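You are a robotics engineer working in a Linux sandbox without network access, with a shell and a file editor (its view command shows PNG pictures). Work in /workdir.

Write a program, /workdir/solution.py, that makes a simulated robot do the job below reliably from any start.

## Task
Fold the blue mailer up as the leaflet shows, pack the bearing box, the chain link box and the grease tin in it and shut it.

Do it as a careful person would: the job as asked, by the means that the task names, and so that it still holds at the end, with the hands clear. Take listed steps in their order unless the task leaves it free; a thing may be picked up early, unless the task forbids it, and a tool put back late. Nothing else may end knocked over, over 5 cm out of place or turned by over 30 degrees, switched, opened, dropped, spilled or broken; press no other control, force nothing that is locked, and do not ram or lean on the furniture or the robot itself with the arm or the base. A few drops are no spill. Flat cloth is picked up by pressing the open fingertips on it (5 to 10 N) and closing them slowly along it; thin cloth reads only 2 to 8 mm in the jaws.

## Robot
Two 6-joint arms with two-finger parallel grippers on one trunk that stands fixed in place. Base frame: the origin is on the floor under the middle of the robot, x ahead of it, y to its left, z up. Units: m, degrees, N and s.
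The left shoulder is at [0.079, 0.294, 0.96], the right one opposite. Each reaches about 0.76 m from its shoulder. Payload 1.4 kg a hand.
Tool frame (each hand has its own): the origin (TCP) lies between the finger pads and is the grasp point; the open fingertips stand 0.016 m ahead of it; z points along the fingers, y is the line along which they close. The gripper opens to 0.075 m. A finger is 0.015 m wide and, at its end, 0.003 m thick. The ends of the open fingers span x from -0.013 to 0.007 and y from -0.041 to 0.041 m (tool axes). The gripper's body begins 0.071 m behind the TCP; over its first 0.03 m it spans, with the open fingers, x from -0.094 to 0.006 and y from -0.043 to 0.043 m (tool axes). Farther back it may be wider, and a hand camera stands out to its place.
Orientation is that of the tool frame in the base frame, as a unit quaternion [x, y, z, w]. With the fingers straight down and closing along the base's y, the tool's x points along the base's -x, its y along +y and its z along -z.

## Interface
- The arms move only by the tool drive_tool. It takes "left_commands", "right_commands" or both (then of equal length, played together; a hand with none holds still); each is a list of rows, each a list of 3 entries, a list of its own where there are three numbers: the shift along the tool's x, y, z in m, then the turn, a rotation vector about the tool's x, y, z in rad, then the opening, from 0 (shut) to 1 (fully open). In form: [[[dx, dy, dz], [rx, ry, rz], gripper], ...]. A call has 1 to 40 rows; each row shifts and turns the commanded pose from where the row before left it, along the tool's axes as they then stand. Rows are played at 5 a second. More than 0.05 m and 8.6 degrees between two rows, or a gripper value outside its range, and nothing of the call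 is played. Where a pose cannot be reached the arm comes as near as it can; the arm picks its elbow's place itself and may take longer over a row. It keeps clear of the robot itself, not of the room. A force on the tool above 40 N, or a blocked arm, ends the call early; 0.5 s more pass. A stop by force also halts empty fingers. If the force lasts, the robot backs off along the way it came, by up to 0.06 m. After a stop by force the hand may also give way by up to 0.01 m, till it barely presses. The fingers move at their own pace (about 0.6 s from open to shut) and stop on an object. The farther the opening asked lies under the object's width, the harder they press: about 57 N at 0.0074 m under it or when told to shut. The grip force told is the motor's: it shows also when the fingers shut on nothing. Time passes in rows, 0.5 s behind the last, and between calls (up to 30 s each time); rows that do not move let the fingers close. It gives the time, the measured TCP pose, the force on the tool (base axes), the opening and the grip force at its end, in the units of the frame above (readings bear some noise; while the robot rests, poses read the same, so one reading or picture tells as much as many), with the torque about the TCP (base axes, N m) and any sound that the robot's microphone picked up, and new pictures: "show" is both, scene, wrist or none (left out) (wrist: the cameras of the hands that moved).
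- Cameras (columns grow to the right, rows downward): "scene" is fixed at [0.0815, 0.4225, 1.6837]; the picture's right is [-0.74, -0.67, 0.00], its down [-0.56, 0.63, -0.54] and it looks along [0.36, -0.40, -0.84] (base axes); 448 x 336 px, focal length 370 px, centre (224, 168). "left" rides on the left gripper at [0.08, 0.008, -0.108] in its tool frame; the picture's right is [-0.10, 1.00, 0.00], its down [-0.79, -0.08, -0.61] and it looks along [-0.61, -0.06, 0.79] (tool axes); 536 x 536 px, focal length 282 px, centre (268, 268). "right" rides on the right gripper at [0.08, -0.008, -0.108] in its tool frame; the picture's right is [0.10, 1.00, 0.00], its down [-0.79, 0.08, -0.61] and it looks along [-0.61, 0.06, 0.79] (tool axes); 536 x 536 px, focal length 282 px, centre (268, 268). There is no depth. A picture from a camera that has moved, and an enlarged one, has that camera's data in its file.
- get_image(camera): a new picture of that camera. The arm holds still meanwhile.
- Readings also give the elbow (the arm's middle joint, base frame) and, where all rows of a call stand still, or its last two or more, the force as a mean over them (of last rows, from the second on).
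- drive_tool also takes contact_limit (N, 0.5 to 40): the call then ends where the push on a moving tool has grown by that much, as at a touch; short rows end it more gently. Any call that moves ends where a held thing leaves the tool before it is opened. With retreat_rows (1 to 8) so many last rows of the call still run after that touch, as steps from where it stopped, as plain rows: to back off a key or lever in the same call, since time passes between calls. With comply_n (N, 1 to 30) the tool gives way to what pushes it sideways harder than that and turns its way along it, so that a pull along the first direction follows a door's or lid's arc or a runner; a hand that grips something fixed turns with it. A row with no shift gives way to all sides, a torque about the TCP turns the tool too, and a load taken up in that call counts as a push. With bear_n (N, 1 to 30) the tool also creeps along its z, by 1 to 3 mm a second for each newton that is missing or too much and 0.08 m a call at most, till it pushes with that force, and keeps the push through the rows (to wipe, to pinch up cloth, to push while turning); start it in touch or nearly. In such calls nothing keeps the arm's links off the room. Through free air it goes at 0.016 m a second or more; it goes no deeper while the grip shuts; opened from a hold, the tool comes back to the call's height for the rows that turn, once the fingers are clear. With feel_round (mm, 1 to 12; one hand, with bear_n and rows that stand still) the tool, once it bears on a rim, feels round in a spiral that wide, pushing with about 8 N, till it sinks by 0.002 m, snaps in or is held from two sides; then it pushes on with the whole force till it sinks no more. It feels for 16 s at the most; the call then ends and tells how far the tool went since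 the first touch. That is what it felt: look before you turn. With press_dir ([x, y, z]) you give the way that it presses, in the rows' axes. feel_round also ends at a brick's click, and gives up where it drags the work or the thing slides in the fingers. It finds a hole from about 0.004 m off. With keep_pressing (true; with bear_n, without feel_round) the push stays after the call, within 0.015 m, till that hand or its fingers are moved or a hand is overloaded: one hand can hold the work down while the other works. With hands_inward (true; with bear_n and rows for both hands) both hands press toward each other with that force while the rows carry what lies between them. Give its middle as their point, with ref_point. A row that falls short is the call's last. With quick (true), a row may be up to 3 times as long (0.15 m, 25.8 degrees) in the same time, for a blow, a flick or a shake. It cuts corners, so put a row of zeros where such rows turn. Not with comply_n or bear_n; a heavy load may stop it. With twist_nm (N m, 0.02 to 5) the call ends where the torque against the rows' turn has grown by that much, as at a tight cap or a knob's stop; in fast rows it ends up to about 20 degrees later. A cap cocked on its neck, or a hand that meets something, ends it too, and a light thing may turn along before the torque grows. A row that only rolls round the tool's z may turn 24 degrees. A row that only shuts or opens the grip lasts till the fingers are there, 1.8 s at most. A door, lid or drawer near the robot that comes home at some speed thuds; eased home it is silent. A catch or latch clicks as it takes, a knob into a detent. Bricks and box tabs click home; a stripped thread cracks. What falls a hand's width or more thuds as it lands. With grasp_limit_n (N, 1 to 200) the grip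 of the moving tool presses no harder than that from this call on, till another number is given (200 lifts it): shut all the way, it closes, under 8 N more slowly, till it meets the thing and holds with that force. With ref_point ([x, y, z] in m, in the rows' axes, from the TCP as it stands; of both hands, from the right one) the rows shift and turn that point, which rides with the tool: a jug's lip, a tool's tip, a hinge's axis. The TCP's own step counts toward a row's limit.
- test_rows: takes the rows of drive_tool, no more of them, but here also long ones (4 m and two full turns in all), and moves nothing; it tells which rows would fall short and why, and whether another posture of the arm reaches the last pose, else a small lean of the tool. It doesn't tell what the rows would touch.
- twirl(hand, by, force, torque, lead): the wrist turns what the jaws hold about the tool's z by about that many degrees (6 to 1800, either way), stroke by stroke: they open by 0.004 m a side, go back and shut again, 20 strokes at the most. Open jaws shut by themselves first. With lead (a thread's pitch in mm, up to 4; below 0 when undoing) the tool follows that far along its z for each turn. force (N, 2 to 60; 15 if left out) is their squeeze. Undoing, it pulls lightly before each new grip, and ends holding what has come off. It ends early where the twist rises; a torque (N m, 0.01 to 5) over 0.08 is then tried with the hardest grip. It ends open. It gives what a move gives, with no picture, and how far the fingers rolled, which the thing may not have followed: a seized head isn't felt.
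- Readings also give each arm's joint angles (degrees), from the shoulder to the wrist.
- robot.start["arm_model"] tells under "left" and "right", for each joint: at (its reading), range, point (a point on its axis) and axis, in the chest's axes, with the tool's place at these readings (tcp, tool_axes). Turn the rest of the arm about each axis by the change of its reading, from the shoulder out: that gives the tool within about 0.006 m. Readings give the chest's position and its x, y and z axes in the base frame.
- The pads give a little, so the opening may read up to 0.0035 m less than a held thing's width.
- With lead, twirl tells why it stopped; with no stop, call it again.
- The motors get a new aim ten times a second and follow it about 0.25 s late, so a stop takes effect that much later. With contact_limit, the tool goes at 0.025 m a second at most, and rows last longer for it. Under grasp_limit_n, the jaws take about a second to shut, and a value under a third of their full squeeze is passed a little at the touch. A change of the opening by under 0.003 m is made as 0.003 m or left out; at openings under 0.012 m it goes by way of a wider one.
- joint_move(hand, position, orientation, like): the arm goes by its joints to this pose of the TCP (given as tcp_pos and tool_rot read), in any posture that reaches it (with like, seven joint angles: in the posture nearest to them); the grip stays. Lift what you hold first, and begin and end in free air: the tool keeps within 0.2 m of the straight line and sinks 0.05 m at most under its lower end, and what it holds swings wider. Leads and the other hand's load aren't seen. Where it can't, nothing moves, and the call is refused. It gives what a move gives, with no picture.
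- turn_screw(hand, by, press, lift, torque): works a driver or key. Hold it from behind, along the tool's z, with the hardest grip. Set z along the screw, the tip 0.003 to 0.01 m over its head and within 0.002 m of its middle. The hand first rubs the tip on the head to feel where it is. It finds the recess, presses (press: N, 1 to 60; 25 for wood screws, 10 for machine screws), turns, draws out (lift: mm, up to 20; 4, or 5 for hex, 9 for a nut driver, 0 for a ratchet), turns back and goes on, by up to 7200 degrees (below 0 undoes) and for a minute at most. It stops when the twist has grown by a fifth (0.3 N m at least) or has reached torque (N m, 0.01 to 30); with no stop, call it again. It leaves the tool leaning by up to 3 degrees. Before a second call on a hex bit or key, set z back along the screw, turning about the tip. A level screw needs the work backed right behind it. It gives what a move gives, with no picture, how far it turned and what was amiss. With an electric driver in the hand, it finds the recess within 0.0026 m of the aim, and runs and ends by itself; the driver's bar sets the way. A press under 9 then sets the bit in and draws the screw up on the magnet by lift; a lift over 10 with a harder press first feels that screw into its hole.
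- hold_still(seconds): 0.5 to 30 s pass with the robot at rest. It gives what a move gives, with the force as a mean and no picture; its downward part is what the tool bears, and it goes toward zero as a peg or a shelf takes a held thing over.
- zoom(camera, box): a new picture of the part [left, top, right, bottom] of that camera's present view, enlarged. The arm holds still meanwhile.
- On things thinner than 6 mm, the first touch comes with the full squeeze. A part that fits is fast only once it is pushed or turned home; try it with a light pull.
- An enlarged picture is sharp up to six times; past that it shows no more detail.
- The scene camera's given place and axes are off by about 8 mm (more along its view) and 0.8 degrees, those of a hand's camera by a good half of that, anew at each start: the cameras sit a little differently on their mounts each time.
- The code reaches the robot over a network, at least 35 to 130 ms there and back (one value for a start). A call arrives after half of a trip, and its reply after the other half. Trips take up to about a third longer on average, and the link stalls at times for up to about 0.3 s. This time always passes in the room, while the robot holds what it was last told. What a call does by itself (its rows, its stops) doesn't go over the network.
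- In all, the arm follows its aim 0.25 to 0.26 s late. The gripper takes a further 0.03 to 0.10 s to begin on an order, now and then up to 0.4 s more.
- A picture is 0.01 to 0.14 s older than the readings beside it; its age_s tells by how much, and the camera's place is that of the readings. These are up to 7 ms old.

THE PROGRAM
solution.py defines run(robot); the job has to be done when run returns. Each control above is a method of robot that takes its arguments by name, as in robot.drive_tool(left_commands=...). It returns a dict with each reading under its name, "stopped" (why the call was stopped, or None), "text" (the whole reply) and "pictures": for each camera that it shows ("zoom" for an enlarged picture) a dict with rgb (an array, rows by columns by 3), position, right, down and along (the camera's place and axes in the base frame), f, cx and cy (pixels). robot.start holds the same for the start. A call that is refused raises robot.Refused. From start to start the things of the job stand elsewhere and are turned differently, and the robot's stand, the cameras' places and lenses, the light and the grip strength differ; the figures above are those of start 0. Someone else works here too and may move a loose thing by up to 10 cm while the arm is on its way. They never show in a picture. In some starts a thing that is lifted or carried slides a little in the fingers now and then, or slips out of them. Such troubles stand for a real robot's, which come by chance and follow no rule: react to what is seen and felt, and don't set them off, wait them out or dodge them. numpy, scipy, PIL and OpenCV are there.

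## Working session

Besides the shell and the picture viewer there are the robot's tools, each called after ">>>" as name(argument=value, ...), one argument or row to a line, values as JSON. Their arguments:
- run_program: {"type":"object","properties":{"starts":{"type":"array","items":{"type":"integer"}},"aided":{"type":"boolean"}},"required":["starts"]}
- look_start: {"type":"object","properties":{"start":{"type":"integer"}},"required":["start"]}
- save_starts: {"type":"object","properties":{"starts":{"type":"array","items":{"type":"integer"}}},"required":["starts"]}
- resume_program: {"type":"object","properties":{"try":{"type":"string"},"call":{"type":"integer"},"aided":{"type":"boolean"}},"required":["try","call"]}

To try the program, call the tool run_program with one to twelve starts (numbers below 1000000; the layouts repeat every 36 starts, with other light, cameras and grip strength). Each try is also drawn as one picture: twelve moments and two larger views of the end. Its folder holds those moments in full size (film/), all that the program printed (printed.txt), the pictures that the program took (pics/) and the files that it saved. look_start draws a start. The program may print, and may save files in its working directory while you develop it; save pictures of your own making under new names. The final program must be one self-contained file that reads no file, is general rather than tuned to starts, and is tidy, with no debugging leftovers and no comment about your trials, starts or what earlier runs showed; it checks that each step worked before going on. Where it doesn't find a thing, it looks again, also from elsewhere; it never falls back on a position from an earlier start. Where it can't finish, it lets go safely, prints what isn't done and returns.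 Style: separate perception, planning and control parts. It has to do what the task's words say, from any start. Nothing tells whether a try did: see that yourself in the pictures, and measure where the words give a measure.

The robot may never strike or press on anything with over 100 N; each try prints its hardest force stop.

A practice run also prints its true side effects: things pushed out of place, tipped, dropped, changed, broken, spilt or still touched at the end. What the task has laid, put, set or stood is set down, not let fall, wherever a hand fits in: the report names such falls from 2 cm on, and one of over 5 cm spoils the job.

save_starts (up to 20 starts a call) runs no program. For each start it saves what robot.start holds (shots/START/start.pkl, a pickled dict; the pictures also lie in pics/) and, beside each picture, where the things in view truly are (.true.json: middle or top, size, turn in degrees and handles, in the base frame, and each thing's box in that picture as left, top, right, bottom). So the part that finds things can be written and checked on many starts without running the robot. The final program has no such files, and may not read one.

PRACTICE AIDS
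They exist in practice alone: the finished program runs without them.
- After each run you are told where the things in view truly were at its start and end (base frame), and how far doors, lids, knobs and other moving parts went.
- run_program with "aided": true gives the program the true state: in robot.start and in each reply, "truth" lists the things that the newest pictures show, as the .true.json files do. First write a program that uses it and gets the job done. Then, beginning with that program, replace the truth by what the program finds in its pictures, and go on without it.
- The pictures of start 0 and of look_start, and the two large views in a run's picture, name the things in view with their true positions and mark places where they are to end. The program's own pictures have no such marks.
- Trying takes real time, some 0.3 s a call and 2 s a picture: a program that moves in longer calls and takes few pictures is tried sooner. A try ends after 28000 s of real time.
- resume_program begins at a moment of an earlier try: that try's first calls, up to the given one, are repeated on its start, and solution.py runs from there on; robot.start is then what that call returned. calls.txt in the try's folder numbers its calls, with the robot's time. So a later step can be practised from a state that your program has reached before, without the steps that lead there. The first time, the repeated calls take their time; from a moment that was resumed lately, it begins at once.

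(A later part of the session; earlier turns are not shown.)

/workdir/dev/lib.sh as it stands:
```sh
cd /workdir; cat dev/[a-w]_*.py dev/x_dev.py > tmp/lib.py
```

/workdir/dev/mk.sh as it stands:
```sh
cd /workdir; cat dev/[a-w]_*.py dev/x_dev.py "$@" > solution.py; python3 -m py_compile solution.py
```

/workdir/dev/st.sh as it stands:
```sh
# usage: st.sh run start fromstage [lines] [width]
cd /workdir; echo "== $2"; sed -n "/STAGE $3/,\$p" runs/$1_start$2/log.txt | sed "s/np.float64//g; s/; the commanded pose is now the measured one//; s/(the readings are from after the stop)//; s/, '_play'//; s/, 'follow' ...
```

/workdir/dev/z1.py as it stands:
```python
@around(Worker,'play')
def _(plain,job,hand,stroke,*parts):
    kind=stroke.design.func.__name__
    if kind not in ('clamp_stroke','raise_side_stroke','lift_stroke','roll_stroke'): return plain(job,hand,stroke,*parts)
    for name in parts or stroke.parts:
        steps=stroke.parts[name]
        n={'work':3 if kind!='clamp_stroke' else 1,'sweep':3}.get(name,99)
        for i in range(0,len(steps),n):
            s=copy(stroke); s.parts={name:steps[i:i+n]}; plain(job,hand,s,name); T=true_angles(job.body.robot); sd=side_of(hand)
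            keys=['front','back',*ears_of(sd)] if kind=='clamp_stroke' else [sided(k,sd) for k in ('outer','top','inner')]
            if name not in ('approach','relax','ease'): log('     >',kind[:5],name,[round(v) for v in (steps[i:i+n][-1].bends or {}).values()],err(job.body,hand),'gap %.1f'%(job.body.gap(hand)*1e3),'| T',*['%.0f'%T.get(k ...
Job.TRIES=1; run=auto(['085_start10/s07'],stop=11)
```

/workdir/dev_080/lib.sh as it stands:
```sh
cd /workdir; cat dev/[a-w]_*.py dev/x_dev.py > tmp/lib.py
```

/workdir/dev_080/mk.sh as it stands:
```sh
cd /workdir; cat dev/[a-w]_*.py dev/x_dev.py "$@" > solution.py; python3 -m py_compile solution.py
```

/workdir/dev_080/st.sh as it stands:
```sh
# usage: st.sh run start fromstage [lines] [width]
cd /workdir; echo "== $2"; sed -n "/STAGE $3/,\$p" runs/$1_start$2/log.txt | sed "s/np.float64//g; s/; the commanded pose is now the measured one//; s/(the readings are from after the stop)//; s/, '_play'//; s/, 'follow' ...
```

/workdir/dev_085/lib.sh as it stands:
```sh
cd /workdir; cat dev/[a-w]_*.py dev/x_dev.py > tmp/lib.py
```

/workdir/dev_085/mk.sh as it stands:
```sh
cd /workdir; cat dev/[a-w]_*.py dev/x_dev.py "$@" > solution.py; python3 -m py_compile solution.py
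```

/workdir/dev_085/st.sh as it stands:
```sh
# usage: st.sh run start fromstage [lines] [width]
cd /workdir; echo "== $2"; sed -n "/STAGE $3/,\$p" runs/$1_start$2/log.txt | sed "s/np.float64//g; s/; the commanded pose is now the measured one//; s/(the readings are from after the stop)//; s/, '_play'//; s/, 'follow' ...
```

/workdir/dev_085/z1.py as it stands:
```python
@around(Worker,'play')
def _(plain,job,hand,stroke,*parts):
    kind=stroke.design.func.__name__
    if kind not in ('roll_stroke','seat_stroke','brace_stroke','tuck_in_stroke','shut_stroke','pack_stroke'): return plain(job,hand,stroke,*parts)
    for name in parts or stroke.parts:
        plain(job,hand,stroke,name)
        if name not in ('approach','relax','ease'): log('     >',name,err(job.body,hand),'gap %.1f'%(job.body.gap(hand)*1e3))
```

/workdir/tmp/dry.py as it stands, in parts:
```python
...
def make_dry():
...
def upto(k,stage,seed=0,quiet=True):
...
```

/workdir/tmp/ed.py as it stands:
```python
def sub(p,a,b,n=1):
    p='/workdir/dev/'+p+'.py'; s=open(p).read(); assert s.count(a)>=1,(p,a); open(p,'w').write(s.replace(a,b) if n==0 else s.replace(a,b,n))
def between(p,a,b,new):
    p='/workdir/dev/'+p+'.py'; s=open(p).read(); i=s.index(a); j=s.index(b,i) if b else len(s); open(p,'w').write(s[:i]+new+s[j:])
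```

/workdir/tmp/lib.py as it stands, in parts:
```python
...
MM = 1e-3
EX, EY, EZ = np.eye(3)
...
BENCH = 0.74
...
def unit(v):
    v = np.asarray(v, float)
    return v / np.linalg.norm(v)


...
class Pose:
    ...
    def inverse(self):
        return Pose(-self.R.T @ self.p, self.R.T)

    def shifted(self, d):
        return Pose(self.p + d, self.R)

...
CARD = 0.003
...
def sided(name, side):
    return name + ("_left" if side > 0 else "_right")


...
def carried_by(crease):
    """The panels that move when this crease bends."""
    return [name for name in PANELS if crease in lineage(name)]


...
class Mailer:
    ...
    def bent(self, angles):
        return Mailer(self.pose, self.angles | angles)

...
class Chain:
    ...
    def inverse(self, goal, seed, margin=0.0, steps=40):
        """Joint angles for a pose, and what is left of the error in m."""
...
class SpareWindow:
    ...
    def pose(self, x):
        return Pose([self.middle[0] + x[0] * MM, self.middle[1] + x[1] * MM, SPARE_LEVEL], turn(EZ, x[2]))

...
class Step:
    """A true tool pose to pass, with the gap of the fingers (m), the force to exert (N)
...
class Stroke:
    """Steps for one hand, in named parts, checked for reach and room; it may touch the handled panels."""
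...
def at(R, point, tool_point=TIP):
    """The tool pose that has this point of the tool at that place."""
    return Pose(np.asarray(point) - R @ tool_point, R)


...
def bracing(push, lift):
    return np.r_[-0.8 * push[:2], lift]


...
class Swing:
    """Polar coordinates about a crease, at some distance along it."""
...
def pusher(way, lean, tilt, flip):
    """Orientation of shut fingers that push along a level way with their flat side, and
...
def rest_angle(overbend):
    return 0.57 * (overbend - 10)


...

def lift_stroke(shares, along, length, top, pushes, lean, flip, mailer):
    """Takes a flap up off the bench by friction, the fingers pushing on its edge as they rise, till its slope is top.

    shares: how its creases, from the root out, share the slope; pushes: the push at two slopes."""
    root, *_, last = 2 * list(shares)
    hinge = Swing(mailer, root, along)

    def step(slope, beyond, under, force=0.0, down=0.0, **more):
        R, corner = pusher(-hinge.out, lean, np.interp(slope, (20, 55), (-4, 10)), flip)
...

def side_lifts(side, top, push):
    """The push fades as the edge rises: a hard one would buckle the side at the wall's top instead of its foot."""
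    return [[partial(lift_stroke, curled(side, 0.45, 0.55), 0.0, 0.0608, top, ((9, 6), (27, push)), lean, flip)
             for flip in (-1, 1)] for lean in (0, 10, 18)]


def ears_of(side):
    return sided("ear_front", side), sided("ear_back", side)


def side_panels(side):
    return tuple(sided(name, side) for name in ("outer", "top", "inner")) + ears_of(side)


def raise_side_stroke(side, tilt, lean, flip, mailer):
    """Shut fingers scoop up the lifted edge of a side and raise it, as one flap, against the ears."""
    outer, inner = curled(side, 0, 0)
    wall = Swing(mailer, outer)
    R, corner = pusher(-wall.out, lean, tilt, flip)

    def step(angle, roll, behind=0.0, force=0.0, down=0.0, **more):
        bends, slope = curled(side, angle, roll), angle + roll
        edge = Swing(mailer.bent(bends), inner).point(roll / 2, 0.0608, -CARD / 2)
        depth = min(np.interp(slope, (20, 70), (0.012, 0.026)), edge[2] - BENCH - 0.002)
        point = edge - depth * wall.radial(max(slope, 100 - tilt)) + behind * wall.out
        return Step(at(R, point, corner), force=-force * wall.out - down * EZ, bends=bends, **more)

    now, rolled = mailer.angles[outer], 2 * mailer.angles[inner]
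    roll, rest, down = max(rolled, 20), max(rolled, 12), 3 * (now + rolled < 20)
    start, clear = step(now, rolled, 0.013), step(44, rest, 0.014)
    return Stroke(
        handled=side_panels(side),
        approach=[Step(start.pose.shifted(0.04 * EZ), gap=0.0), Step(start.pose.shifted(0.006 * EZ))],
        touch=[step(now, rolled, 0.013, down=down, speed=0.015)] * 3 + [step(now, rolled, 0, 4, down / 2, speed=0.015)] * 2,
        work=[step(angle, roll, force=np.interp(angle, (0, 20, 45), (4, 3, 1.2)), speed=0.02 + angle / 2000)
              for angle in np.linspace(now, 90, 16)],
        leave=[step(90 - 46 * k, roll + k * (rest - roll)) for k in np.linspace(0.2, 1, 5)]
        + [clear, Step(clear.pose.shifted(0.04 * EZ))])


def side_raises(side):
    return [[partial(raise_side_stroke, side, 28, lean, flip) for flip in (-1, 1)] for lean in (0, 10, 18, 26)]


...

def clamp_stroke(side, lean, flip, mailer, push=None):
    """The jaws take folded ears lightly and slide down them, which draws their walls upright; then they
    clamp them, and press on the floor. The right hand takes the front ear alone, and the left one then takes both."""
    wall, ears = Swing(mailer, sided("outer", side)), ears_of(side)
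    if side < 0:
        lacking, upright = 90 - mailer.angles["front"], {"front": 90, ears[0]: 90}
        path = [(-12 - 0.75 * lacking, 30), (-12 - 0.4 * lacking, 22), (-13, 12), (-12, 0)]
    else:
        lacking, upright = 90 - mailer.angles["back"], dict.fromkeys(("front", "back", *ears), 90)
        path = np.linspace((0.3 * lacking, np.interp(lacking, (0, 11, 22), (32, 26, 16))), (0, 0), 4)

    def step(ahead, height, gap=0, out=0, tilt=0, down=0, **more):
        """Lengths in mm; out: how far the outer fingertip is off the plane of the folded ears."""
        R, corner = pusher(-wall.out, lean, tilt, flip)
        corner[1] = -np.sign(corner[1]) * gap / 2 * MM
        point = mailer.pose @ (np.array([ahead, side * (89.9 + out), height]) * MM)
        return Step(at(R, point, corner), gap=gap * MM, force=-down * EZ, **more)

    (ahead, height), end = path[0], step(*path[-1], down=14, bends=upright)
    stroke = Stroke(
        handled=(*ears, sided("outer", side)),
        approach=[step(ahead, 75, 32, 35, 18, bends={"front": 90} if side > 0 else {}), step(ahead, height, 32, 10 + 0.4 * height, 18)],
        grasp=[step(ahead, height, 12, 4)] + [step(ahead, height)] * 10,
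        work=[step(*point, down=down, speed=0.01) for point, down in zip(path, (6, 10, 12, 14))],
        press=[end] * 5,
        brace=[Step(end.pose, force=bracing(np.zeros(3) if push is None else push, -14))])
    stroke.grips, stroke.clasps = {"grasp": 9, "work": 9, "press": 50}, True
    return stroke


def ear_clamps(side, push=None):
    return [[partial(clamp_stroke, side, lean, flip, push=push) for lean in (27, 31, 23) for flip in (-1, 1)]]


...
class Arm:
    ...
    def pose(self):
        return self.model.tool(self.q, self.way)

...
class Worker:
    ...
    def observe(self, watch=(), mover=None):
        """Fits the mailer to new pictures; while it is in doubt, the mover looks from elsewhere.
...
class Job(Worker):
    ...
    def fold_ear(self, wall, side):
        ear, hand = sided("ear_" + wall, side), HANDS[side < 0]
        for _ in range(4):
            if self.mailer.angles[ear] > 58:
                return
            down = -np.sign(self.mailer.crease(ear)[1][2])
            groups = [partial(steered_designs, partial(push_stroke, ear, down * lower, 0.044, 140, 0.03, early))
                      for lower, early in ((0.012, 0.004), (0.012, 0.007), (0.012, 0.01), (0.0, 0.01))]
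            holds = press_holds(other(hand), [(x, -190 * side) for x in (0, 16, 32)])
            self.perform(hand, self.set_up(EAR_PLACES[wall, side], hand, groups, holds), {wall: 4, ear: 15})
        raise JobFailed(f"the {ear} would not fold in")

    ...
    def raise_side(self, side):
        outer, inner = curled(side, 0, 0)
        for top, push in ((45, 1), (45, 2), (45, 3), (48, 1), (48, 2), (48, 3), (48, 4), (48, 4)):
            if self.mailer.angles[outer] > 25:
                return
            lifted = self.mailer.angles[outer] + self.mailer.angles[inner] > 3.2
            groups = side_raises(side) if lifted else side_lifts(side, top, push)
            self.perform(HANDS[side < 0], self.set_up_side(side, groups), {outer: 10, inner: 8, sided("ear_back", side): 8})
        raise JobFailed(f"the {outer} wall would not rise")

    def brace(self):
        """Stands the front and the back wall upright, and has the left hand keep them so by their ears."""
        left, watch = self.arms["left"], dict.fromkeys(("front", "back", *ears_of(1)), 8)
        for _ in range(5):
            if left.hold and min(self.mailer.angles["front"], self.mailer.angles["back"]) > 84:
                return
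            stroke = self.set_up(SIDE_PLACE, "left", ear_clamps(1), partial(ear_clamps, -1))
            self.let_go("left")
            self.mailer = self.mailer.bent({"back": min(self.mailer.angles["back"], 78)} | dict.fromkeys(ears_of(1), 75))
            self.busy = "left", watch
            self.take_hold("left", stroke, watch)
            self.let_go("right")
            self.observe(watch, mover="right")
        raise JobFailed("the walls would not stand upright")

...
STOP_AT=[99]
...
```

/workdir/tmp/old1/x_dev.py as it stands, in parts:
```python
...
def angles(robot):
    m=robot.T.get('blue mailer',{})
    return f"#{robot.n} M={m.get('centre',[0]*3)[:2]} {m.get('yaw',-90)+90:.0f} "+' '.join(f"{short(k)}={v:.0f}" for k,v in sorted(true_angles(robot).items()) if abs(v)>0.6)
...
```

View /workdir/tmp/m.png

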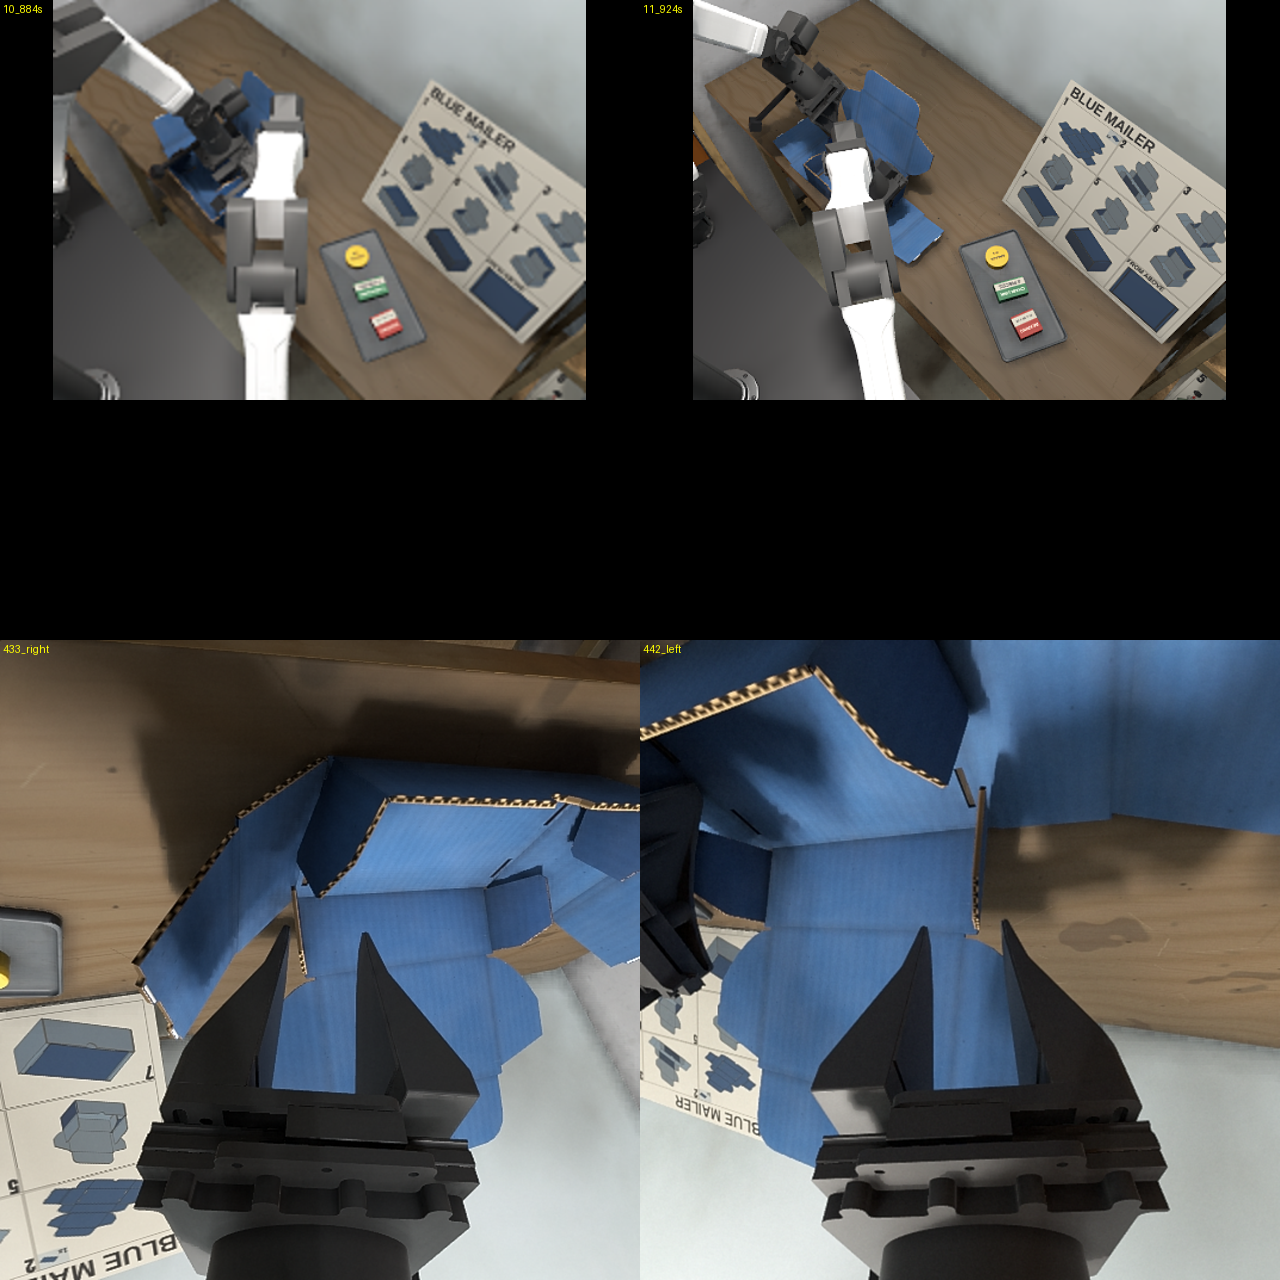

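```bash
cd /workdir; grep -n "STAGE s09" runs/08[0-5]*/log.txt | cut -c1-100; sed -n '/^def brace_stroke/,/^def carry_stroke/p' dev_085/e_strokes.py | head -50; sh dev/st.sh 085 16 s09 24 150;  sh dev/st.sh 085 11 s09 24 150
```

```text
runs/080_start1/log.txt:275:STAGE s09 roll in the right side wall #511 t1323
runs/080_start25/log.txt:226:STAGE s09 roll in the right side wall #438 t1000
runs/080_start6/log.txt:182:STAGE s09 roll in the right side wall #321 t748
runs/080_start9/log.txt:179:STAGE s09 roll in the right side wall #331 t817
runs/081_start6/log.txt:2:STAGE s09 roll in the right side wall #321 t748
runs/082_start3/log.txt:77:STAGE s09 roll in the right side wall #362 t916
runs/083_start6/log.txt:2:STAGE s09 roll in the right side wall #321 t748
runs/084_start6/log.txt:2:STAGE s09 roll in the right side wall #321 t748
runs/085_start11/log.txt:240:STAGE s09 roll in the right side wall #369 t996
runs/085_start12/log.txt:210:STAGE s09 roll in the right side wall #331 t849
runs/085_start16/log.txt:255:STAGE s09 roll in the right side wall #415 t1107
runs/085_start17/log.txt:292:STAGE s09 roll in the right side wall #483 t1315
runs/085_start23/log.txt:198:STAGE s09 roll in the right side wall #318 t817
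runs/085_start24/log.txt:207:STAGE s09 roll in the right side wall #339 t870
runs/085_start26/log.txt:190:STAGE s09 roll in the right side wall #310 t774
def brace_stroke(side, out, lean, flip, mailer):
    """The open fingertips press on the top edges of two folded ears, so far out from the walls,
    and draw them together, which holds the front and the back wall upright."""
    ears = ears_of(side)
    goal = dict.fromkeys(("front", "back", *ears), 90)
    height = np.interp(out, (0.0271, 0.0525), (0.1152, 0.101))

    def step(share, force=0.0, **more):
        bends = {name: mailer.angles[name] + share * (angle - mailer.angles[name]) for name, angle in goal.items()}
        front, back = (mailer.bent(bends).panels[ear] @ [x, side * (0.0899 + out), -CARD / 2]
                       for ear, x in zip(ears, (-height, height)))
        y = flip * unit(back - front)
        z = mailer.pose.R @ turn(EX, -side * lean) @ -EZ
        R = tool_axes(z - y * (z @ y), np.cross(y, z))
        gap = np.linalg.norm(back - front) - 0.006
        overhang = side * (mailer.pose.inverse() @ ((front + back) / 2))[1] - 0.0895
        inward = force * max(overhang, 0) / 0.055 + share
        step = Step(at(R, (front + back) / 2), gap=gap, bends=bends,
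                    force=mailer.pose.R @ [0, -side * inward, -force], **more)
        step.fits = gap < FULL_GAP
        return step

    start = step(0)
    return Stroke(
        handled=ears,
        approach=[Step(start.pose.shifted(0.035 * EZ), gap=start.gap), Step(start.pose.shifted(0.008 * EZ))],
        press=[step(0, speed=0.015), step(0, 4), step(0, 8), step(0, 10)],
        work=[step(share, 10 + 4 * share) for share in np.linspace(0, 1, 9)[1:]])


def rebraced(pose, gap, force, mailer):
    """The step by which the bracing fingertips follow each ear through the angle that its wall still lacks."""
    front, back = (np.clip(UPRIGHT - mailer.angles[wall], -3, 5) for wall in ("front", "back"))
    ahead, across = mailer.pose.R[:, 0], mailer.pose.R[:, 1]
    pose = about(pose @ TIP, across, back - front) @ pose
    return Step(pose.shifted(0.00045 * (front - back) * ahead - 0.0003 * (front + back) * EZ),
                gap=gap - 0.0009 * (front + back) * (front + back > 3), force=force)


def brace_plans(side):
    """The nearer to the ears' tips the fingers press, the sooner they slip off."""
    return [[partial(brace_stroke, side, out, lean, flip) for lean in (18, 24) for flip in (-1, 1)]
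            for out in (0.034, 0.038, 0.041, 0.044)]


def carry_stroke(wall, slant, flip, path, mailer):
== 16
STAGE s09 roll in the right side wall #415 t1107
plan R roll -1 -0.01 26 -1 m11 
plan L press left [0  0.055 0  ] (50, -50, 0) m4 
plan L press left [0  0.04 0 ] (28, -50, 45) m13 5s
  see#418 [0.375 0.237] -4 s0.98/201 innerL=23(30) innerR=24(7) 
  see#422 [0.373 0.239] -4 s0.89/212 innerL=23(30) innerR=24(7) 
      #424 ebR=105 efR=105 innerR=18 outerR=92 topR=62
     > sweep err [ 5 -1  4] F [-1 -4  4] gap 41.5
  see#427 [0.375 0.235] -4 s0.77/426 front=67 back=69 ebL=72 efL=74 innerL=22(30) ebR=95(106) efR=96(105) innerR=40(18) 
plan L NONE brace_stroke 
plan L NONE brace_stroke 
plan L brace 1 0.041 24 1 m10 
  see#429 [0.374 0.236] -4 s0.95/194 innerL=22(30) ebR=95(107) efR=96(106) outerR=97(93) innerR=38(18) 
     > press err [-1 -2  0] F [ 0  2 13] gap 72.0
      #432 ebR=101 efL=93 efR=90 front=92 innerR=24
     > work err [ 7 -3 -6] F [ 3  2 15] gap 25.5
  see#434 [0.373 0.236] -4 s0.74/303 front=94 back=88(68) ebL=89(70) efL=90(93) innerL=21(30) ebR=95(101) efR=96(90) innerR=44(24) [back, ebL, efL, fl
      #435 ebR=95 efL=102 efR=94 innerR=82 topR=44
     > lower err [ 1  0 19] F [-3 -7  8] gap 35.5
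FAIL the inner wall would not go down [run, work, attempt, close_side, roll_side]
free_hands #435
      #436 efR=90 innerR=86
      #437 ebR=88 innerR=57 outerR=87 topR=52
      #438 ebR=73 efL=99 innerR=46 outerR=53 topR=41 M=[0.375, 0.238, 0.741] -2 t0
== 11
STAGE s09 roll in the right side wall #369 t996
plan R roll -1 -0.018 26 -1 m11 
plan L press left [0  0.04 0 ] (50, -50, 0) m4 
plan L press left [0  0.04 0 ] (28, -50, 45) m13 
  see#371 [0.381 0.239] -3 s0.91/193 innerL=23(28) innerR=24(10) 
  see#375 [0.38  0.238] -4 s0.86/229 innerL=23(28) innerR=24(10) 
      #377 ebR=100 efR=99 innerR=25 outerR=90 topR=62
     > sweep err [ 2 -1  3] F [-2 -5  4] gap 41.3
  see#380 [0.379 0.238] -3 s0.78/423 front=66 back=70 ebL=72 efL=76 innerL=23(28) innerR=44(26) 
plan L NONE brace_stroke 
plan L NONE brace_stroke 
plan L brace 1 0.041 24 1 m12 
  see#382 [0.379 0.237] -3 s0.92/175 innerL=22(28) outerR=94(90) innerR=42(26) 
     > press err [-1  0 -1] F [ 1  2 13] gap 72.0
      #385 efL=100 efR=90 front=92
     > work err [ 1 -6 -2] F [1 0 8] gap 24.3
  see#387 [0.377 0.238] -3 s0.81/294 front=94 back=87(70) ebL=89(72) efL=90(100) innerL=22(28) efR=102(90) innerR=45(26) [back, ebL, efL, floor]
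      #388 ebR=94 innerR=85 topR=44
     > lower err [ 0  0 18] F [-3 -6  8] gap 35.5
FAIL the inner wall would not go down [run, work, attempt, close_side, roll_side]
free_hands #388
      #389 innerR=88
      #390 ebR=73 efL=103 innerR=47 outerR=52 topR=38
      #392 efL=76 efR=74 M=[0.381, 0.241, 0.741] 0 t0
```

```bash
cd /workdir; grep -ho "e[fb][LR]=1[2-9][0-9]" runs/0[0-8]*/log.txt | sed 's/[LR]//' | sort | uniq -c | sort -k2 | awk '{printf "%s:%s ",$2,$1}'; echo; grep -ho " \(front\|back\)=1[2-9][0-9]" runs/0[0-8]*/log.txt | sort | uniq -c | sort -k2 | awk '{printf "%s:%s ",$2,$1}'; echo; sh dev/st.sh 085 10 s03 42 130
```

```text
eb=121:2 eb=122:1 eb=136:2 eb=137:1 eb=138:5 eb=139:5 eb=140:12 eb=141:6 eb=142:12 eb=143:1 eb=144:2 eb=145:2 eb=146:1 eb=153:1 eb=156:1 eb=157:1 eb=159:1 ef=120:1 ef=121:4 ef=123:2 ef=126:1 ef=130:1 ef=131:2 ef=132:1 ef=134:2 ef=135:2 ef=136:1 ef=138:1 ef=139:2 ef=140:7 ef=141:1 ef=142:5 ef=143:9 ef=144:6 ef=145:7 ef=146:1 ef=147:4 ef=148:3 ef=159:1 
back=120:1 back=121:2 back=124:1 back=125:1 back=130:1 back=131:3 back=139:1 back=140:1 back=146:1 back=148:2 back=150:1 back=155:1 front=121:1 front=123:1 front=127:1 front=128:1 front=129:1 front=132:1 front=137:1 front=140:12 front=141:12 front=142:2 front=143:2 front=161:1 front=166:1 front=167:1 
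== 10
STAGE s03 fold in the left back ear #163 t396
plan L push ear_back_left -0.012 0.044 140 0.03 0.004 z[-0 -0.5 -0.9] z[ 0.3 -0.6 -0.7] m16 
plan R press right [ 0  -0.19 0 ] (15, 0, 0) m29 
drag [0.368 0.248] 4 press right [ 0  -0.185 0  ] (15, 0, 0) m20 press left [0  0.185 0  ] (0, 0, 0) m29
  see#168 [0.431 0.249] -4 s0.90/278 
      #171 M=[0.377, 0.248, 0.742] 2 t0
  see#173 [0.376 0.246] 3 s0.84/170 [floor]
      #174 M=[0.372, 0.25, 0.742] 3 t0
  see#176 [0.372 0.247] 4 s0.82/171 [floor]
plan L push ear_back_left -0.012 0.044 140 0.03 0.004 z[-0 -0.5 -0.9] z[ 0.1 -0.8 -0.6] m13 
plan R press right [ 0  -0.19 0 ] (15, 0, 0) m29 
  see#180 [0.372 0.248] 2 s0.93/163 
  see#184 [0.371 0.248] 3 s0.97/89 
      #186 back=71 ebL=140
      #187 ebL=72
  see#189 [0.371 0.247] 3 s0.98/340 back=71 ebL=72 
  see#189 [0.372 0.248] 3 s0.90/308 back=71 ebL=-15(72) [ebL]
STAGE s04 fold in the left front ear #189 t466
plan L push ear_front_left 0.012 0.044 140 0.03 0.004 z[ 0.3 -0.6 -0.7] z[-0 -0.7 -0.7] m15 
  see#192 [0.371 0.247] 3 s0.92/173 
      #194 efL=143 front=68
      #195 efL=74
  see#197 [0.371 0.247] 3 s0.95/286 front=68 efL=73 
  see#197 [0.371 0.247] 3 s0.82/264 front=68 efL=24(74) [efL]
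STAGE s05 fold in the right front ear #197 t492
plan R push ear_front_right -0.012 0.044 140 0.03 0.004 z[ 0.3 0.6 -0.7] z[ 0.1 0.8 -0.6] m16 
plan L press left [0  0.19 0 ] (0, 0, 0) m29 
  see#199 [0.372 0.249] 3 s0.90/150 
  see#204 [0.371 0.248] 2 s0.99/170 
      #206 efR=140
      #207 efR=72
  see#209 [0.371 0.248] 2 s0.96/306 front=68 efR=74 [efR]
  see#209 [0.371 0.248] 2 s0.93/313 front=67 efR=19(72) [efR]
  see#209 [0.371 0.248] 2 s0.96/306 front=68 efR=74 [efR]
  see#211 [0.371 0.249] 3 s0.96/463 front=67 efR=73 
  see#211 [0.371 0.248] 3 s0.93/451 front=67 efR=19(72) [efR]
  see#211 [0.371 0.249] 3 s0.96/463 front=67 efR=73 
STAGE s06 fold in the right back ear #211 t537
plan R push ear_back_right 0.012 0.044 140 0.03 0.004 z[-0.1 0.8 -0.6] z[ 0.4 0.7 -0.6] m13 
plan L press left [0  0.19 0 ] (0, 0, 0) m26 
drag [0.41  0.243] -26 press right [ 0.038 -0.185 0  ] (15, 0, -45) m24 press left [0  0.185 0  ] (15, 0, 45) m12
  see#216 [0.371 0.248] 3 s0.98/230 
```

```bash
cd /workdir; ls runs/085_start10; grep -h "^ *#[0-9].* back=1[2-9][0-9]" runs/0[0-8]*/log.txt | cut -c1-100 | head -20; grep -l "back=15[0-9]\|back=14[0-9]\|front=16" runs/0*/log.txt runs/0*/printed.txt | head -20; grep -h "back=15[0-9]\|back=14[0-9]\|front=16" runs/0*/log.txt runs/0*/printed.txt | cut -c1-170 | head -14; sh dev/st.sh 085 10 s01 60 130 | grep "back=\|plan L"
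```

```text
calls.txt
film
film.png
log.txt
pics
printed.txt
s00.pkl
s01.pkl
s02.pkl
s03.pkl
s04.pkl
s05.pkl
s06.pkl
s07.pkl
s08.pkl
see049.pkl
see050.pkl
see061.pkl
see064.pkl
see067.pkl
see082.pkl
see093.pkl
see110.pkl
see120.pkl
see123.pkl
see127.pkl
see131.pkl
see137.pkl
see140.pkl
see149.pkl
see152.pkl
see161.pkl
see173.pkl
see176.pkl
see189.pkl
see197.pkl
see209.pkl
see211.pkl
see221.pkl
see224.pkl
see227.pkl
see240.pkl
see250.pkl
see253.pkl
see267.pkl
see270.pkl
see275.pkl
see279.pkl
see283.pkl
see289.pkl
see291.pkl
see294.pkl
see300.pkl
see302.pkl
see305.pkl
see311.pkl
see313.pkl
see316.pkl
see324.pkl
see326.pkl
see329.pkl
see335.pkl
see338.pkl
see342.pkl
see347.pkl
see349.pkl
see356.pkl
see358.pkl
see360.pkl
see364.pkl
see369.pkl
see371.pkl
see374.pkl
see380.pkl
see382.pkl
see385.pkl
see390.pkl
see392.pkl
see395.pkl
see401.pkl
see403.pkl
see406.pkl
see411.pkl
see413.pkl
see416.pkl
see421.pkl
see423.pkl
see430.pkl
see432.pkl
see434.pkl
see438.pkl
see443.pkl
see445.pkl
see448.pkl
see454.pkl
see456.pkl
see459.pkl
see465.pkl
see467.pkl
see470.pkl
see476.pkl
see478.pkl
see481.pkl
see487.pkl
see489.pkl
see492.pkl
see497.pkl
see499.pkl
see506.pkl
see508.pkl
see510.pkl
see514.pkl
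see519.pkl
see521.pkl
see524.pkl
see529.pkl
see531.pkl
see534.pkl
see539.pkl
see541.pkl
see544.pkl
see550.pkl
see552.pkl
see555.pkl
see561.pkl
see563.pkl
see566.pkl
see571.pkl
see573.pkl
see580.pkl
see582.pkl
see584.pkl
see586.pkl
see590.pkl
see595.pkl
see597.pkl
see600.pkl
see606.pkl
see608.pkl
see611.pkl
see617.pkl
see619.pkl
see622.pkl
see627.pkl
see629.pkl
see632.pkl
see638.pkl
see640.pkl
see643.pkl
see649.pkl
see651.pkl
see658.pkl
see660.pkl
see662.pkl
see666.pkl
see671.pkl
see673.pkl
see676.pkl
see681.pkl
see683.pkl
see686.pkl
see691.pkl
see693.pkl
see696.pkl
see701.pkl
see703.pkl
see706.pkl
see711.pkl
see713.pkl
see716.pkl
see721.pkl
see723.pkl
solution.py
      #115 back=131 ebL=-24 wingR=-14
      #116 back=148 ebL=-28 ebR=-24 wingR=-8 M=[0.367, 0.23, 0.742] 16.0 t0
      #109 back=131 ebL=-24
      #105 back=131 ebL=-23
      #97 back=130 ebL=-22 wingR=-10
      #98 back=148 ebL=-28 ebR=-25 wingR=1
      #107 back=139 ebL=-27 ebR=-4
runs/031_start0/log.txt
runs/051_start9/log.txt
runs/080_start6/log.txt
runs/080_start9/log.txt
runs/085_start24/log.txt
    work left err [0.1 3.9 9.7] F [2.6, 7.1, 8.7] #106 M=[0.381, 0.233] 15 back=150 ebL=-29 ebR=-29 efR=1 lid=1
      #116 back=148 ebL=-28 ebR=-24 wingR=-8 M=[0.367, 0.23, 0.742] 16.0 t0
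  see#433 [0.375 0.245] 4 s0.27/292 front=103(73) back=146(72) ebL=62(57) efL=78(72) outerL=27(10) innerL=21(7) ebR=95(73) efR=93(74) outerR=50(47) innerR=45(64) ['front'
      #98 back=148 ebL=-28 ebR=-25 wingR=1
  see#417 [0.382 0.257] -6 s0.15/402 front=-3(68) back=155(70) ebL=91(58) efL=90(60) innerL=23(8) ebR=101(73) efR=98(73) outerR=63(53) innerR=79(59) ['front', 'back', 'ou
  see#420 [0.382 0.257] -4 s0.16/500 front=112(68) back=140(70) ebL=91(58) efL=90(60) innerL=23(8) ebR=101(73) efR=99(73) outerR=67(53) innerR=22(59) ['front', 'back', 'o
  see#838 [0.352 0.202] 5 s0.88/180 front=167(75) back=70 ebL=54 efL=72 outerL=20(13) innerL=16(8) ebR=63(73) efR=73(75) outerR=52 innerR=51(69) ['front', 'efL', 'ebR', '
  see#840 [0.352 0.203] 4 s0.72/285 front=166(75) back=70 ebL=54 efL=70(74) outerL=16(13) innerL=19(8) ebR=61(73) efR=103(75) outerR=57(51) innerR=52(69) ['front', 'efL',
  see#842 [0.352 0.203] 4 s0.58/428 front=161(75) back=71 ebL=55 efL=58(74) innerL=20(8) ebR=75 efR=75 outerR=49 innerR=54(69) ['front', 'efL', 'ebR', 'efR', 'outerR']
plan L lift ear_back_left -0.005 0.052 6 0 -1 m17 
plan L lift ear_back_left -0.005 0.052 6 0 -1 m17 
plan L NONE carry_stroke 
plan L carry back 28 -1 ((30, 80), (60, 65), (88, 60)) m7 
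      #88 back=79 ebL=61 M=[0.376, 0.25, 0.745] 14 t2
      #89 back=35 ebL=71
  see#93 [0.377 0.248] 14 s0.86/316 back=33 ebL=53 ebR=1 
  see#93 [0.376 0.249] 14 s0.46/377 back=13(33) ebL=21(52) ebR=3(0) [back, ebL, ebR, floor]
plan L carry back 42 1 ((46, 26), (75, 25), (90, 8), (110, -12), (130, -25), (165, -33)) m10 
      #103 back=43 ebL=26
      #106 back=87 ebL=8 ebR=-10
      #107 back=80
  see#110 [0.371 0.248] 16 s0.93/283 back=80 ebL=7 ebR=-9 
  see#110 [0.371 0.247] 16 s0.64/322 back=43(80) ebL=47(6) ebR=-1(-10) [back, ebL]
plan L lift ear_front_left 0.005 0.052 6 0 -1 m17 
  see#123 [0.429 0.249] -3 s0.94/150 back=77(80) [floor]
plan L lift ear_front_left 0.005 0.052 6 0 -1 m17 
  see#127 [0.427 0.248] -3 s0.98/186 back=76(80) 
  see#131 [0.428 0.248] -3 s0.97/68 back=76(80) 
```

```bash
cd /workdir; grep -h "^ *#[0-9].* front=14[0-9]" runs/0[0-8]*/log.txt | cut -c1-90 | tail -12; grep -h -B4 -A3 "back=150" runs/031_start0/log.txt | cut -c1-150 | head -12; grep -h "front=1[34][0-9]" runs/0[0-6]*/log.txt | grep err | cut -c1-150 | head -20
```

```text
      #176 efL=-6 efR=-6 front=140
      #168 efL=-7 efR=-7 front=141
      #158 efL=-6 efR=-6 front=140
      #172 efL=-5 efR=-5 front=140
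      #169 efL=-7 efR=-7 front=141
      #157 efR=-6 front=141
      #169 efL=-7 efR=-6 front=141
      #158 efL=-6 efR=-5 front=140
      #169 efL=-7 efR=-7 front=141
      #185 efL=-7 efR=-7 front=141
      #165 efL=-7 efR=-7 front=141
      #155 efL=-7 efR=-6 front=141
hold right (array([ 0.  , -0.19,  0.  ]), (40, 25, 0)) 12.1
  see#102 [0.377 0.232] 13.5 s0.94/151 back=34(33) lid=0(-0) ebL=50(50)  | M=[0.384, 0.234] 14 back=33 ebL=50 efR=1
    approach left err [0.7 0.6 0.6] F [-2.6, -1.5, 1.6] #103 M=[0.384, 0.234] 14 back=33 ebL=50 efR=1
    grasp left err [2.8 3.7 3.2] F [-2.9, -2.3, 1.4] #104 M=[0.388, 0.234] 13 back=43 ebL=27 efR=1
    work left err [0.1 3.9 9.7] F [2.6, 7.1, 8.7] #106 M=[0.381, 0.233] 15 back=150 ebL=-29 ebR=-29 efR=1 lid=1
    back left err [-4.4  3.4 -1.3] F [-0.2, 3.8, 2.1] #107 M=[0.384, 0.233] 14 back=90 ebL=9 ebR=-12 efR=1 innerR=4 lid=1 outerL=3 outerR=-10 topR=3
    release left err [-2.   5.1 -1.3] F [0.7, 1.0, -0.1] #108 M=[0.384, 0.234] 14 back=81 ebL=6 ebR=-12 efR=1 lid=1 outerR=-1
    leave left err [2.4 1.6 3.7] F [0.1, -2.4, -0.2] #109 M=[0.384, 0.234] 14 back=81 ebL=6 ebR=-12 efR=1 lid=1 outerR=-1
```

```bash
cd /workdir; python3 - <<'E'
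import sys; sys.path.insert(0,'tmp')
from ed import *
f='e_strokes'
between(f,'def lift_stroke(','def ears_of(','''def lift_stroke(root, last, along, length, bow, top, pushes, lean, flip, mailer):
    """Takes a flap up off the bench by friction, the fingers pushing on its edge as they rise; once
    it is steep they get behind it, and go on till its slope is top.

    root, last: its first and last crease; bow: by how much it bends beyond the first; pushes: the push at some slopes."""
    hinge = Swing(mailer, root, along)

    def step(slope, beyond, under, force=0.0, down=0.0, **more):
        R, corner = pusher(-hinge.out, lean, np.interp(slope, (20, 55), (-4, 10 + bow / 2)), flip)
        bowed = min(0.55 * slope, bow)
        bends = {last: bowed / 2, root: slope - bowed}
        point = Swing(mailer.bent(bends), last, along).point(bends[last], length + beyond)
        radial = unit(point - hinge.centre)
        return Step(at(R, point - under * (radial if slope > 90 else EZ), corner),
                    force=-force * radial - down * EZ, bends=bends, **more)

    def pushing(slope):
        under = np.interp(slope, (50, 80), (0.0015, 0.011))
        return step(slope, -0.004, under, np.interp(slope, *zip(*pushes)), speed=0.008 + min(slope, 90) / 1800)

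    rest = rest_angle(top - bow)
    back = [step(slope, -0.004, 0.008) for slope in np.linspace(top, rest + bow / 2, 5)[1:]] + [step(rest + bow / 2 - 10, 0.014, 0)]
    return Stroke(
        handled=tuple(carried_by(root)),
        approach=[step(0, 0.005, -0.04, gap=0.0), step(0, 0.005, -0.006)],
        touch=[step(0, 0.005, 0.002, speed=0.015)] + [step(0, 0.005, 0.0025, down=4)] * 3
        + [step(0, -0.004, 0.0025, 9, down=3, speed=0.01)] * 2 + [step(0, -0.004, 0.0025, 7.5, down=1.5)] * 2,
        work=[step(0, -0.004, 0.0015, 7, speed=0.002)]
        + [pushing(slope) for slope in (*range(3, 43, 3), *range(48, top + 1, 7))],
        leave=back + [Step(back[-1].pose.shifted(0.025 * EZ), bends={last: 0, root: rest})])


def ear_lifts(wall):
    ear, along = sided("ear_" + wall, 1), -0.005 if wall == "back" else 0.005
    return [partial(lift_stroke, ear, ear, along, 0.0525, 0, 111, ((40, 6), (75, 0)), 0, flip) for flip in (-1, 1)]


def curled(side, outer, roll):
    """The bends of a side wall whose inner half is rolled over by this angle."""
    return {sided("outer", side): outer, sided("inner", side): roll / 2}


def side_lifts(side, push):
    """The push soon fades: a hard one would buckle the side at the wall's top instead of its foot."""
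    pushes = (9, 6), (27, push), (50, push), (70, 0)
    return [[partial(lift_stroke, *curled(side, 0, 0), 0.0, 0.0608, 20, 104, pushes, lean, flip) for flip in (-1, 1)]
            for lean in (0, 10, 18, 26)]


''')
between(f,'def raise_side_stroke(','def side_raises(','''def raise_side_stroke(side, tilt, lean, flip, mailer):
    """Shut fingers get under the edge of a side that stands off the bench, and raise it as one flap."""
    outer, inner = curled(side, 0, 0)
    wall, now, rolled = Swing(mailer, outer), mailer.angles[outer], 2 * mailer.angles[inner]
    R, corner = pusher(-wall.out, lean, tilt, flip)

    def edge(bends):
        return Swing(mailer.bent(bends), inner).point(bends[inner], 0.0608, -CARD / 2)

    def step(angle, roll, behind=0.0, force=0.0, down=0.0, **more):
        bends, slope = curled(side, angle, roll), angle + roll
        depth = np.interp(slope, (55, 90), (min(0.011, height - 0.001), 0.02))
        point = edge(bends) - depth * wall.radial(max(slope, 100 - tilt)) + behind * wall.out
        return Step(at(R, point, corner), force=-force * wall.out - down * EZ, bends=bends, **more)

    height, roll = edge(curled(side, now, rolled))[2] - BENCH, max(rolled, 16)
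    down, start, clear = 2 * (height < 0.012), step(now, rolled, 0.013), step(42, rolled, 0.014)
    return Stroke(
        handled=side_panels(side),
        approach=[Step(start.pose.shifted(0.04 * EZ), gap=0.0), Step(start.pose.shifted(0.006 * EZ))],
        touch=[step(now, rolled, 0.013, down=down, speed=0.015)] * 3 + [step(now, rolled, 0, 2.5, speed=0.015)] * 2,
        work=[step(angle, min(roll, rolled + angle - now), force=np.interp(angle, (0, 20, 45), (2.5, 1.5, 1)), speed=0.015 + angle / 2000)
              for angle in np.linspace(now, 84, 16)],
        leave=[step(84 - 42 * k, roll + k * (rolled - roll)) for k in np.linspace(0.2, 1, 5)]
        + [clear, Step(clear.pose.shifted(0.04 * EZ))])


''')
between(f,'def clamp_stroke(','def ear_clamps(','''def clamp_stroke(side, lean, flip, mailer, push=None):
    """The jaws take folded ears lightly and draw them down, which stands their walls upright; then they clamp them.
    The right hand takes the front ear alone; the left one then takes both, and goes down till it presses on the floor."""
    wall, ears = Swing(mailer, sided("outer", side)), ears_of(side)
    if side < 0:
        upright, forces = {"front": 90, ears[0]: 90}, (3, 6, 8, 9)
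        path = [(mailer.bent({"front": angle, ears[0]: 90}).panels[ears[0]] @ [-0.075, -0.128, 0]) for angle in np.linspace(mailer.angles["front"], 92, 4)]
        path = [(mailer.pose.inverse() @ point)[::2] / MM for point in path]
    else:
        lacking, upright, forces = 90 - mailer.angles["back"], dict.fromkeys(("front", "back", *ears), 90), (6, 10, 12, 14)
        path = np.linspace((0.3 * lacking, np.interp(lacking, (0, 11, 22), (32, 26, 16))), (0, 0), 4)

    def step(ahead, height, gap=0, out=-4, tilt=0, down=0, **more):
        """Lengths in mm; out: how far the outer fingertip is off the plane of the folded ears."""
        R, corner = pusher(-wall.out, lean, tilt, flip)
        corner[1] = -np.sign(corner[1]) * gap / 2 * MM
        point = mailer.pose @ (np.array([ahead, side * (89.9 + out), height]) * MM)
        return Step(at(R, point, corner), gap=gap * MM, force=-down * EZ, **more)

    (ahead, height), end = path[0], step(*path[-1], down=14, bends=upright)
    stroke = Stroke(
        handled=(*ears, sided("outer", side)),
        approach=[step(ahead, 75, 32, 26, 12, bends={"front": 90} if side > 0 else {}), step(ahead, height, 32, 8 + 0.25 * height, 12)],
        grasp=[step(ahead, height, 12, 4)] + [step(ahead, height, out=0)] * 10,
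        work=[step(*point, down=down, speed=0.01) for point, down in zip(path, forces)],
        press=[step(*path[-1], down=forces[-1])] * 4 + [end],
        brace=[Step(end.pose, force=bracing(np.zeros(3) if push is None else push, -14))])
    stroke.grips, stroke.clasps = {"grasp": 9, "work": 9, "press": 50}, True
    return stroke


''')
sub('g_job','for top, push in ((45, 1), (45, 2), (45, 3), (48, 1), (48, 2), (48, 3), (48, 4), (48, 4)):','for push in (2, 2.5, 2, 3, 2.5, 3, 3.5, 3.5):')
sub('g_job','side_lifts(side, top, push)','side_lifts(side, push)')
sub('g_job','self.mailer.angles[ear] > 58','self.mailer.angles[ear] > 80')
sub('g_job','0.044, 140, 0.03, early','0.044, 166, 0.03, early')
E
sh dev/lib.sh; cd tmp; rm -rf st; cat > q2.py <<'E'
from dry import *
make_dry()
job=upto(int(sys.argv[1]),3); lib.log=print; lib.STOP_AT[0]=11
try: job.work()
except (SystemExit,JobFailed): pass
E
(timeout 570 python3 q2.py 10 > q2a.txt 2>&1 & timeout 570 python3 q2.py 3 > q2b.txt 2>&1; wait); cut -c1-150 q2a.txt; grep "push\|FAIL\|NONE" q2b.txt | cut -c1-150
```

```text
STAGE s03 fold in the left back ear #80 t264
plan L NONE  
plan L push ear_back_left -0.012 0.044 166 0.03 0.007 z[-0 -0.5 -0.9] z[ 0.3 -0.6 -0.7] m14 
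plan R press right [ 0  -0.19 0 ] (15, 0, 0) m29 
drag [0.368 0.248] 4 press right [ 0  -0.185 0  ] (15, 0, 0) m22 press left [0  0.185 0  ] (0, 0, 0) m28
plan L NONE  
plan L push ear_back_left -0.012 0.044 166 0.03 0.007 z[-0 -0.5 -0.9] z[ 0.3 -0.6 -0.7] m14 
plan R press right [ 0  -0.19 0 ] (15, 0, 0) m29 
STAGE s04 fold in the left front ear #95 t317
plan L push ear_front_left 0.012 0.044 166 0.03 0.004 z[-0 -0.5 -0.9] z[-0.3 -0.4 -0.9] m21 
STAGE s05 fold in the right front ear #100 t336
plan R push ear_front_right -0.012 0.044 166 0.03 0.004 z[ 0.3 0.6 -0.7] z[ 0.1 0.8 -0.6] m14 
plan L press left [0.016 0.19 0  ] (0, 0, 0) m28 
STAGE s06 fold in the right back ear #108 t369
plan R push ear_back_right 0.012 0.044 166 0.03 0.004 z[ 0  0.7 -0.7] z[ 0.6 0.5 -0.6] m13 
plan L press left [0  0.19 0 ] (0, 0, 0) m21 
drag [0.41  0.243] -26 press right [ 0.038 -0.185 0  ] (15, 0, -45) m26 press left [0  0.185 0  ] (15, -80, 90) m20
plan R push ear_back_right 0.012 0.044 166 0.03 0.004 z[ 0  0.7 -0.7] z[ 0.6 0.5 -0.6] m13 
plan L press left [0  0.19 0 ] (0, 0, 0) m21 
STAGE s07 raise the left side wall #123 t417
plan L lift outer_left inner_left 0.0 0.061 20 104 ((9, 6), (27, 2), (50, 2), (70, 0)) 0 -1 m17 
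plan R press right [ 0  -0.025 0  ] (40, -25, 0) m17 
drag [0.374 0.236] -3 press right [ 0  -0.185 0  ] (0, 25, 0) m19 press left [0  0.185 0  ] (0, 0, 0) m23
plan L lift outer_left inner_left 0.0 0.061 20 104 ((9, 6), (27, 2), (50, 2), (70, 0)) 0 -1 m17 
plan R press right [ 0  -0.025 0  ] (40, -25, 0) m17 
STAGE s08 raise the right side wall #140 t477
plan R lift outer_right inner_right 0.0 0.061 20 104 ((9, 6), (27, 2), (50, 2), (70, 0)) 0 -1 m10 
plan L press left [0  0.025 0  ] (15, 0, 0) m25 
STAGE s09 roll in the right side wall #151 t521
plan L clamp 1 31 -1 m21 
plan R clamp -1 23 -1 m18 
plan R roll -1 -0.018 20 -1 m9 
STAGE s10 roll in the left side wall #173 t596
plan L roll 1 -0.01 26 -1 m8 
plan R clasp outer_right 0.01 26 -1 m16 
STAGE s11 pack the spares #186 t643
plan L NONE  
plan L push ear_back_left -0.012 0.044 166 0.03 0.007 z[-0 -0.5 -0.9] z[ 0.3 -0.6 -0.7] m14 
plan L NONE  
plan L push ear_back_left -0.012 0.044 166 0.03 0.007 z[-0 -0.5 -0.9] z[ 0.3 -0.6 -0.7] m14 
plan L push ear_front_left 0.012 0.044 166 0.03 0.004 z[-0 -0.5 -0.9] z[-0.3 -0.4 -0.9] m17 
plan R push ear_front_right -0.012 0.044 166 0.03 0.004 z[ 0.3 0.6 -0.7] z[ 0.1 0.8 -0.6] m14 
plan R push ear_back_right 0.012 0.044 166 0.03 0.004 z[ 0  0.7 -0.7] z[ 0.6 0.5 -0.6] m13 
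plan R push ear_back_right 0.012 0.044 166 0.03 0.004 z[ 0  0.7 -0.7] z[ 0.6 0.5 -0.6] m13 
```

```bash
cd /workdir; python3 - <<'E'
import sys; sys.path.insert(0,'tmp')
from ed import *
sub('g_job','''            self.mailer = self.mailer.bent({"back": min(self.mailer.angles["back"], 78)} | dict.fromkeys(ears_of(1), 75))
            self.busy = "left", watch
''','''            self.mailer, self.busy = self.mailer.bent({"back": min(self.mailer.angles["back"], 78)}), ("left", watch)
            self.observe(watch)
''')
E
sed -i "s/085_start10\/s07/085_start10\/s03/" dev/z1.py; sh dev/mk.sh dev/z1.py
```

```text
(no output)
```

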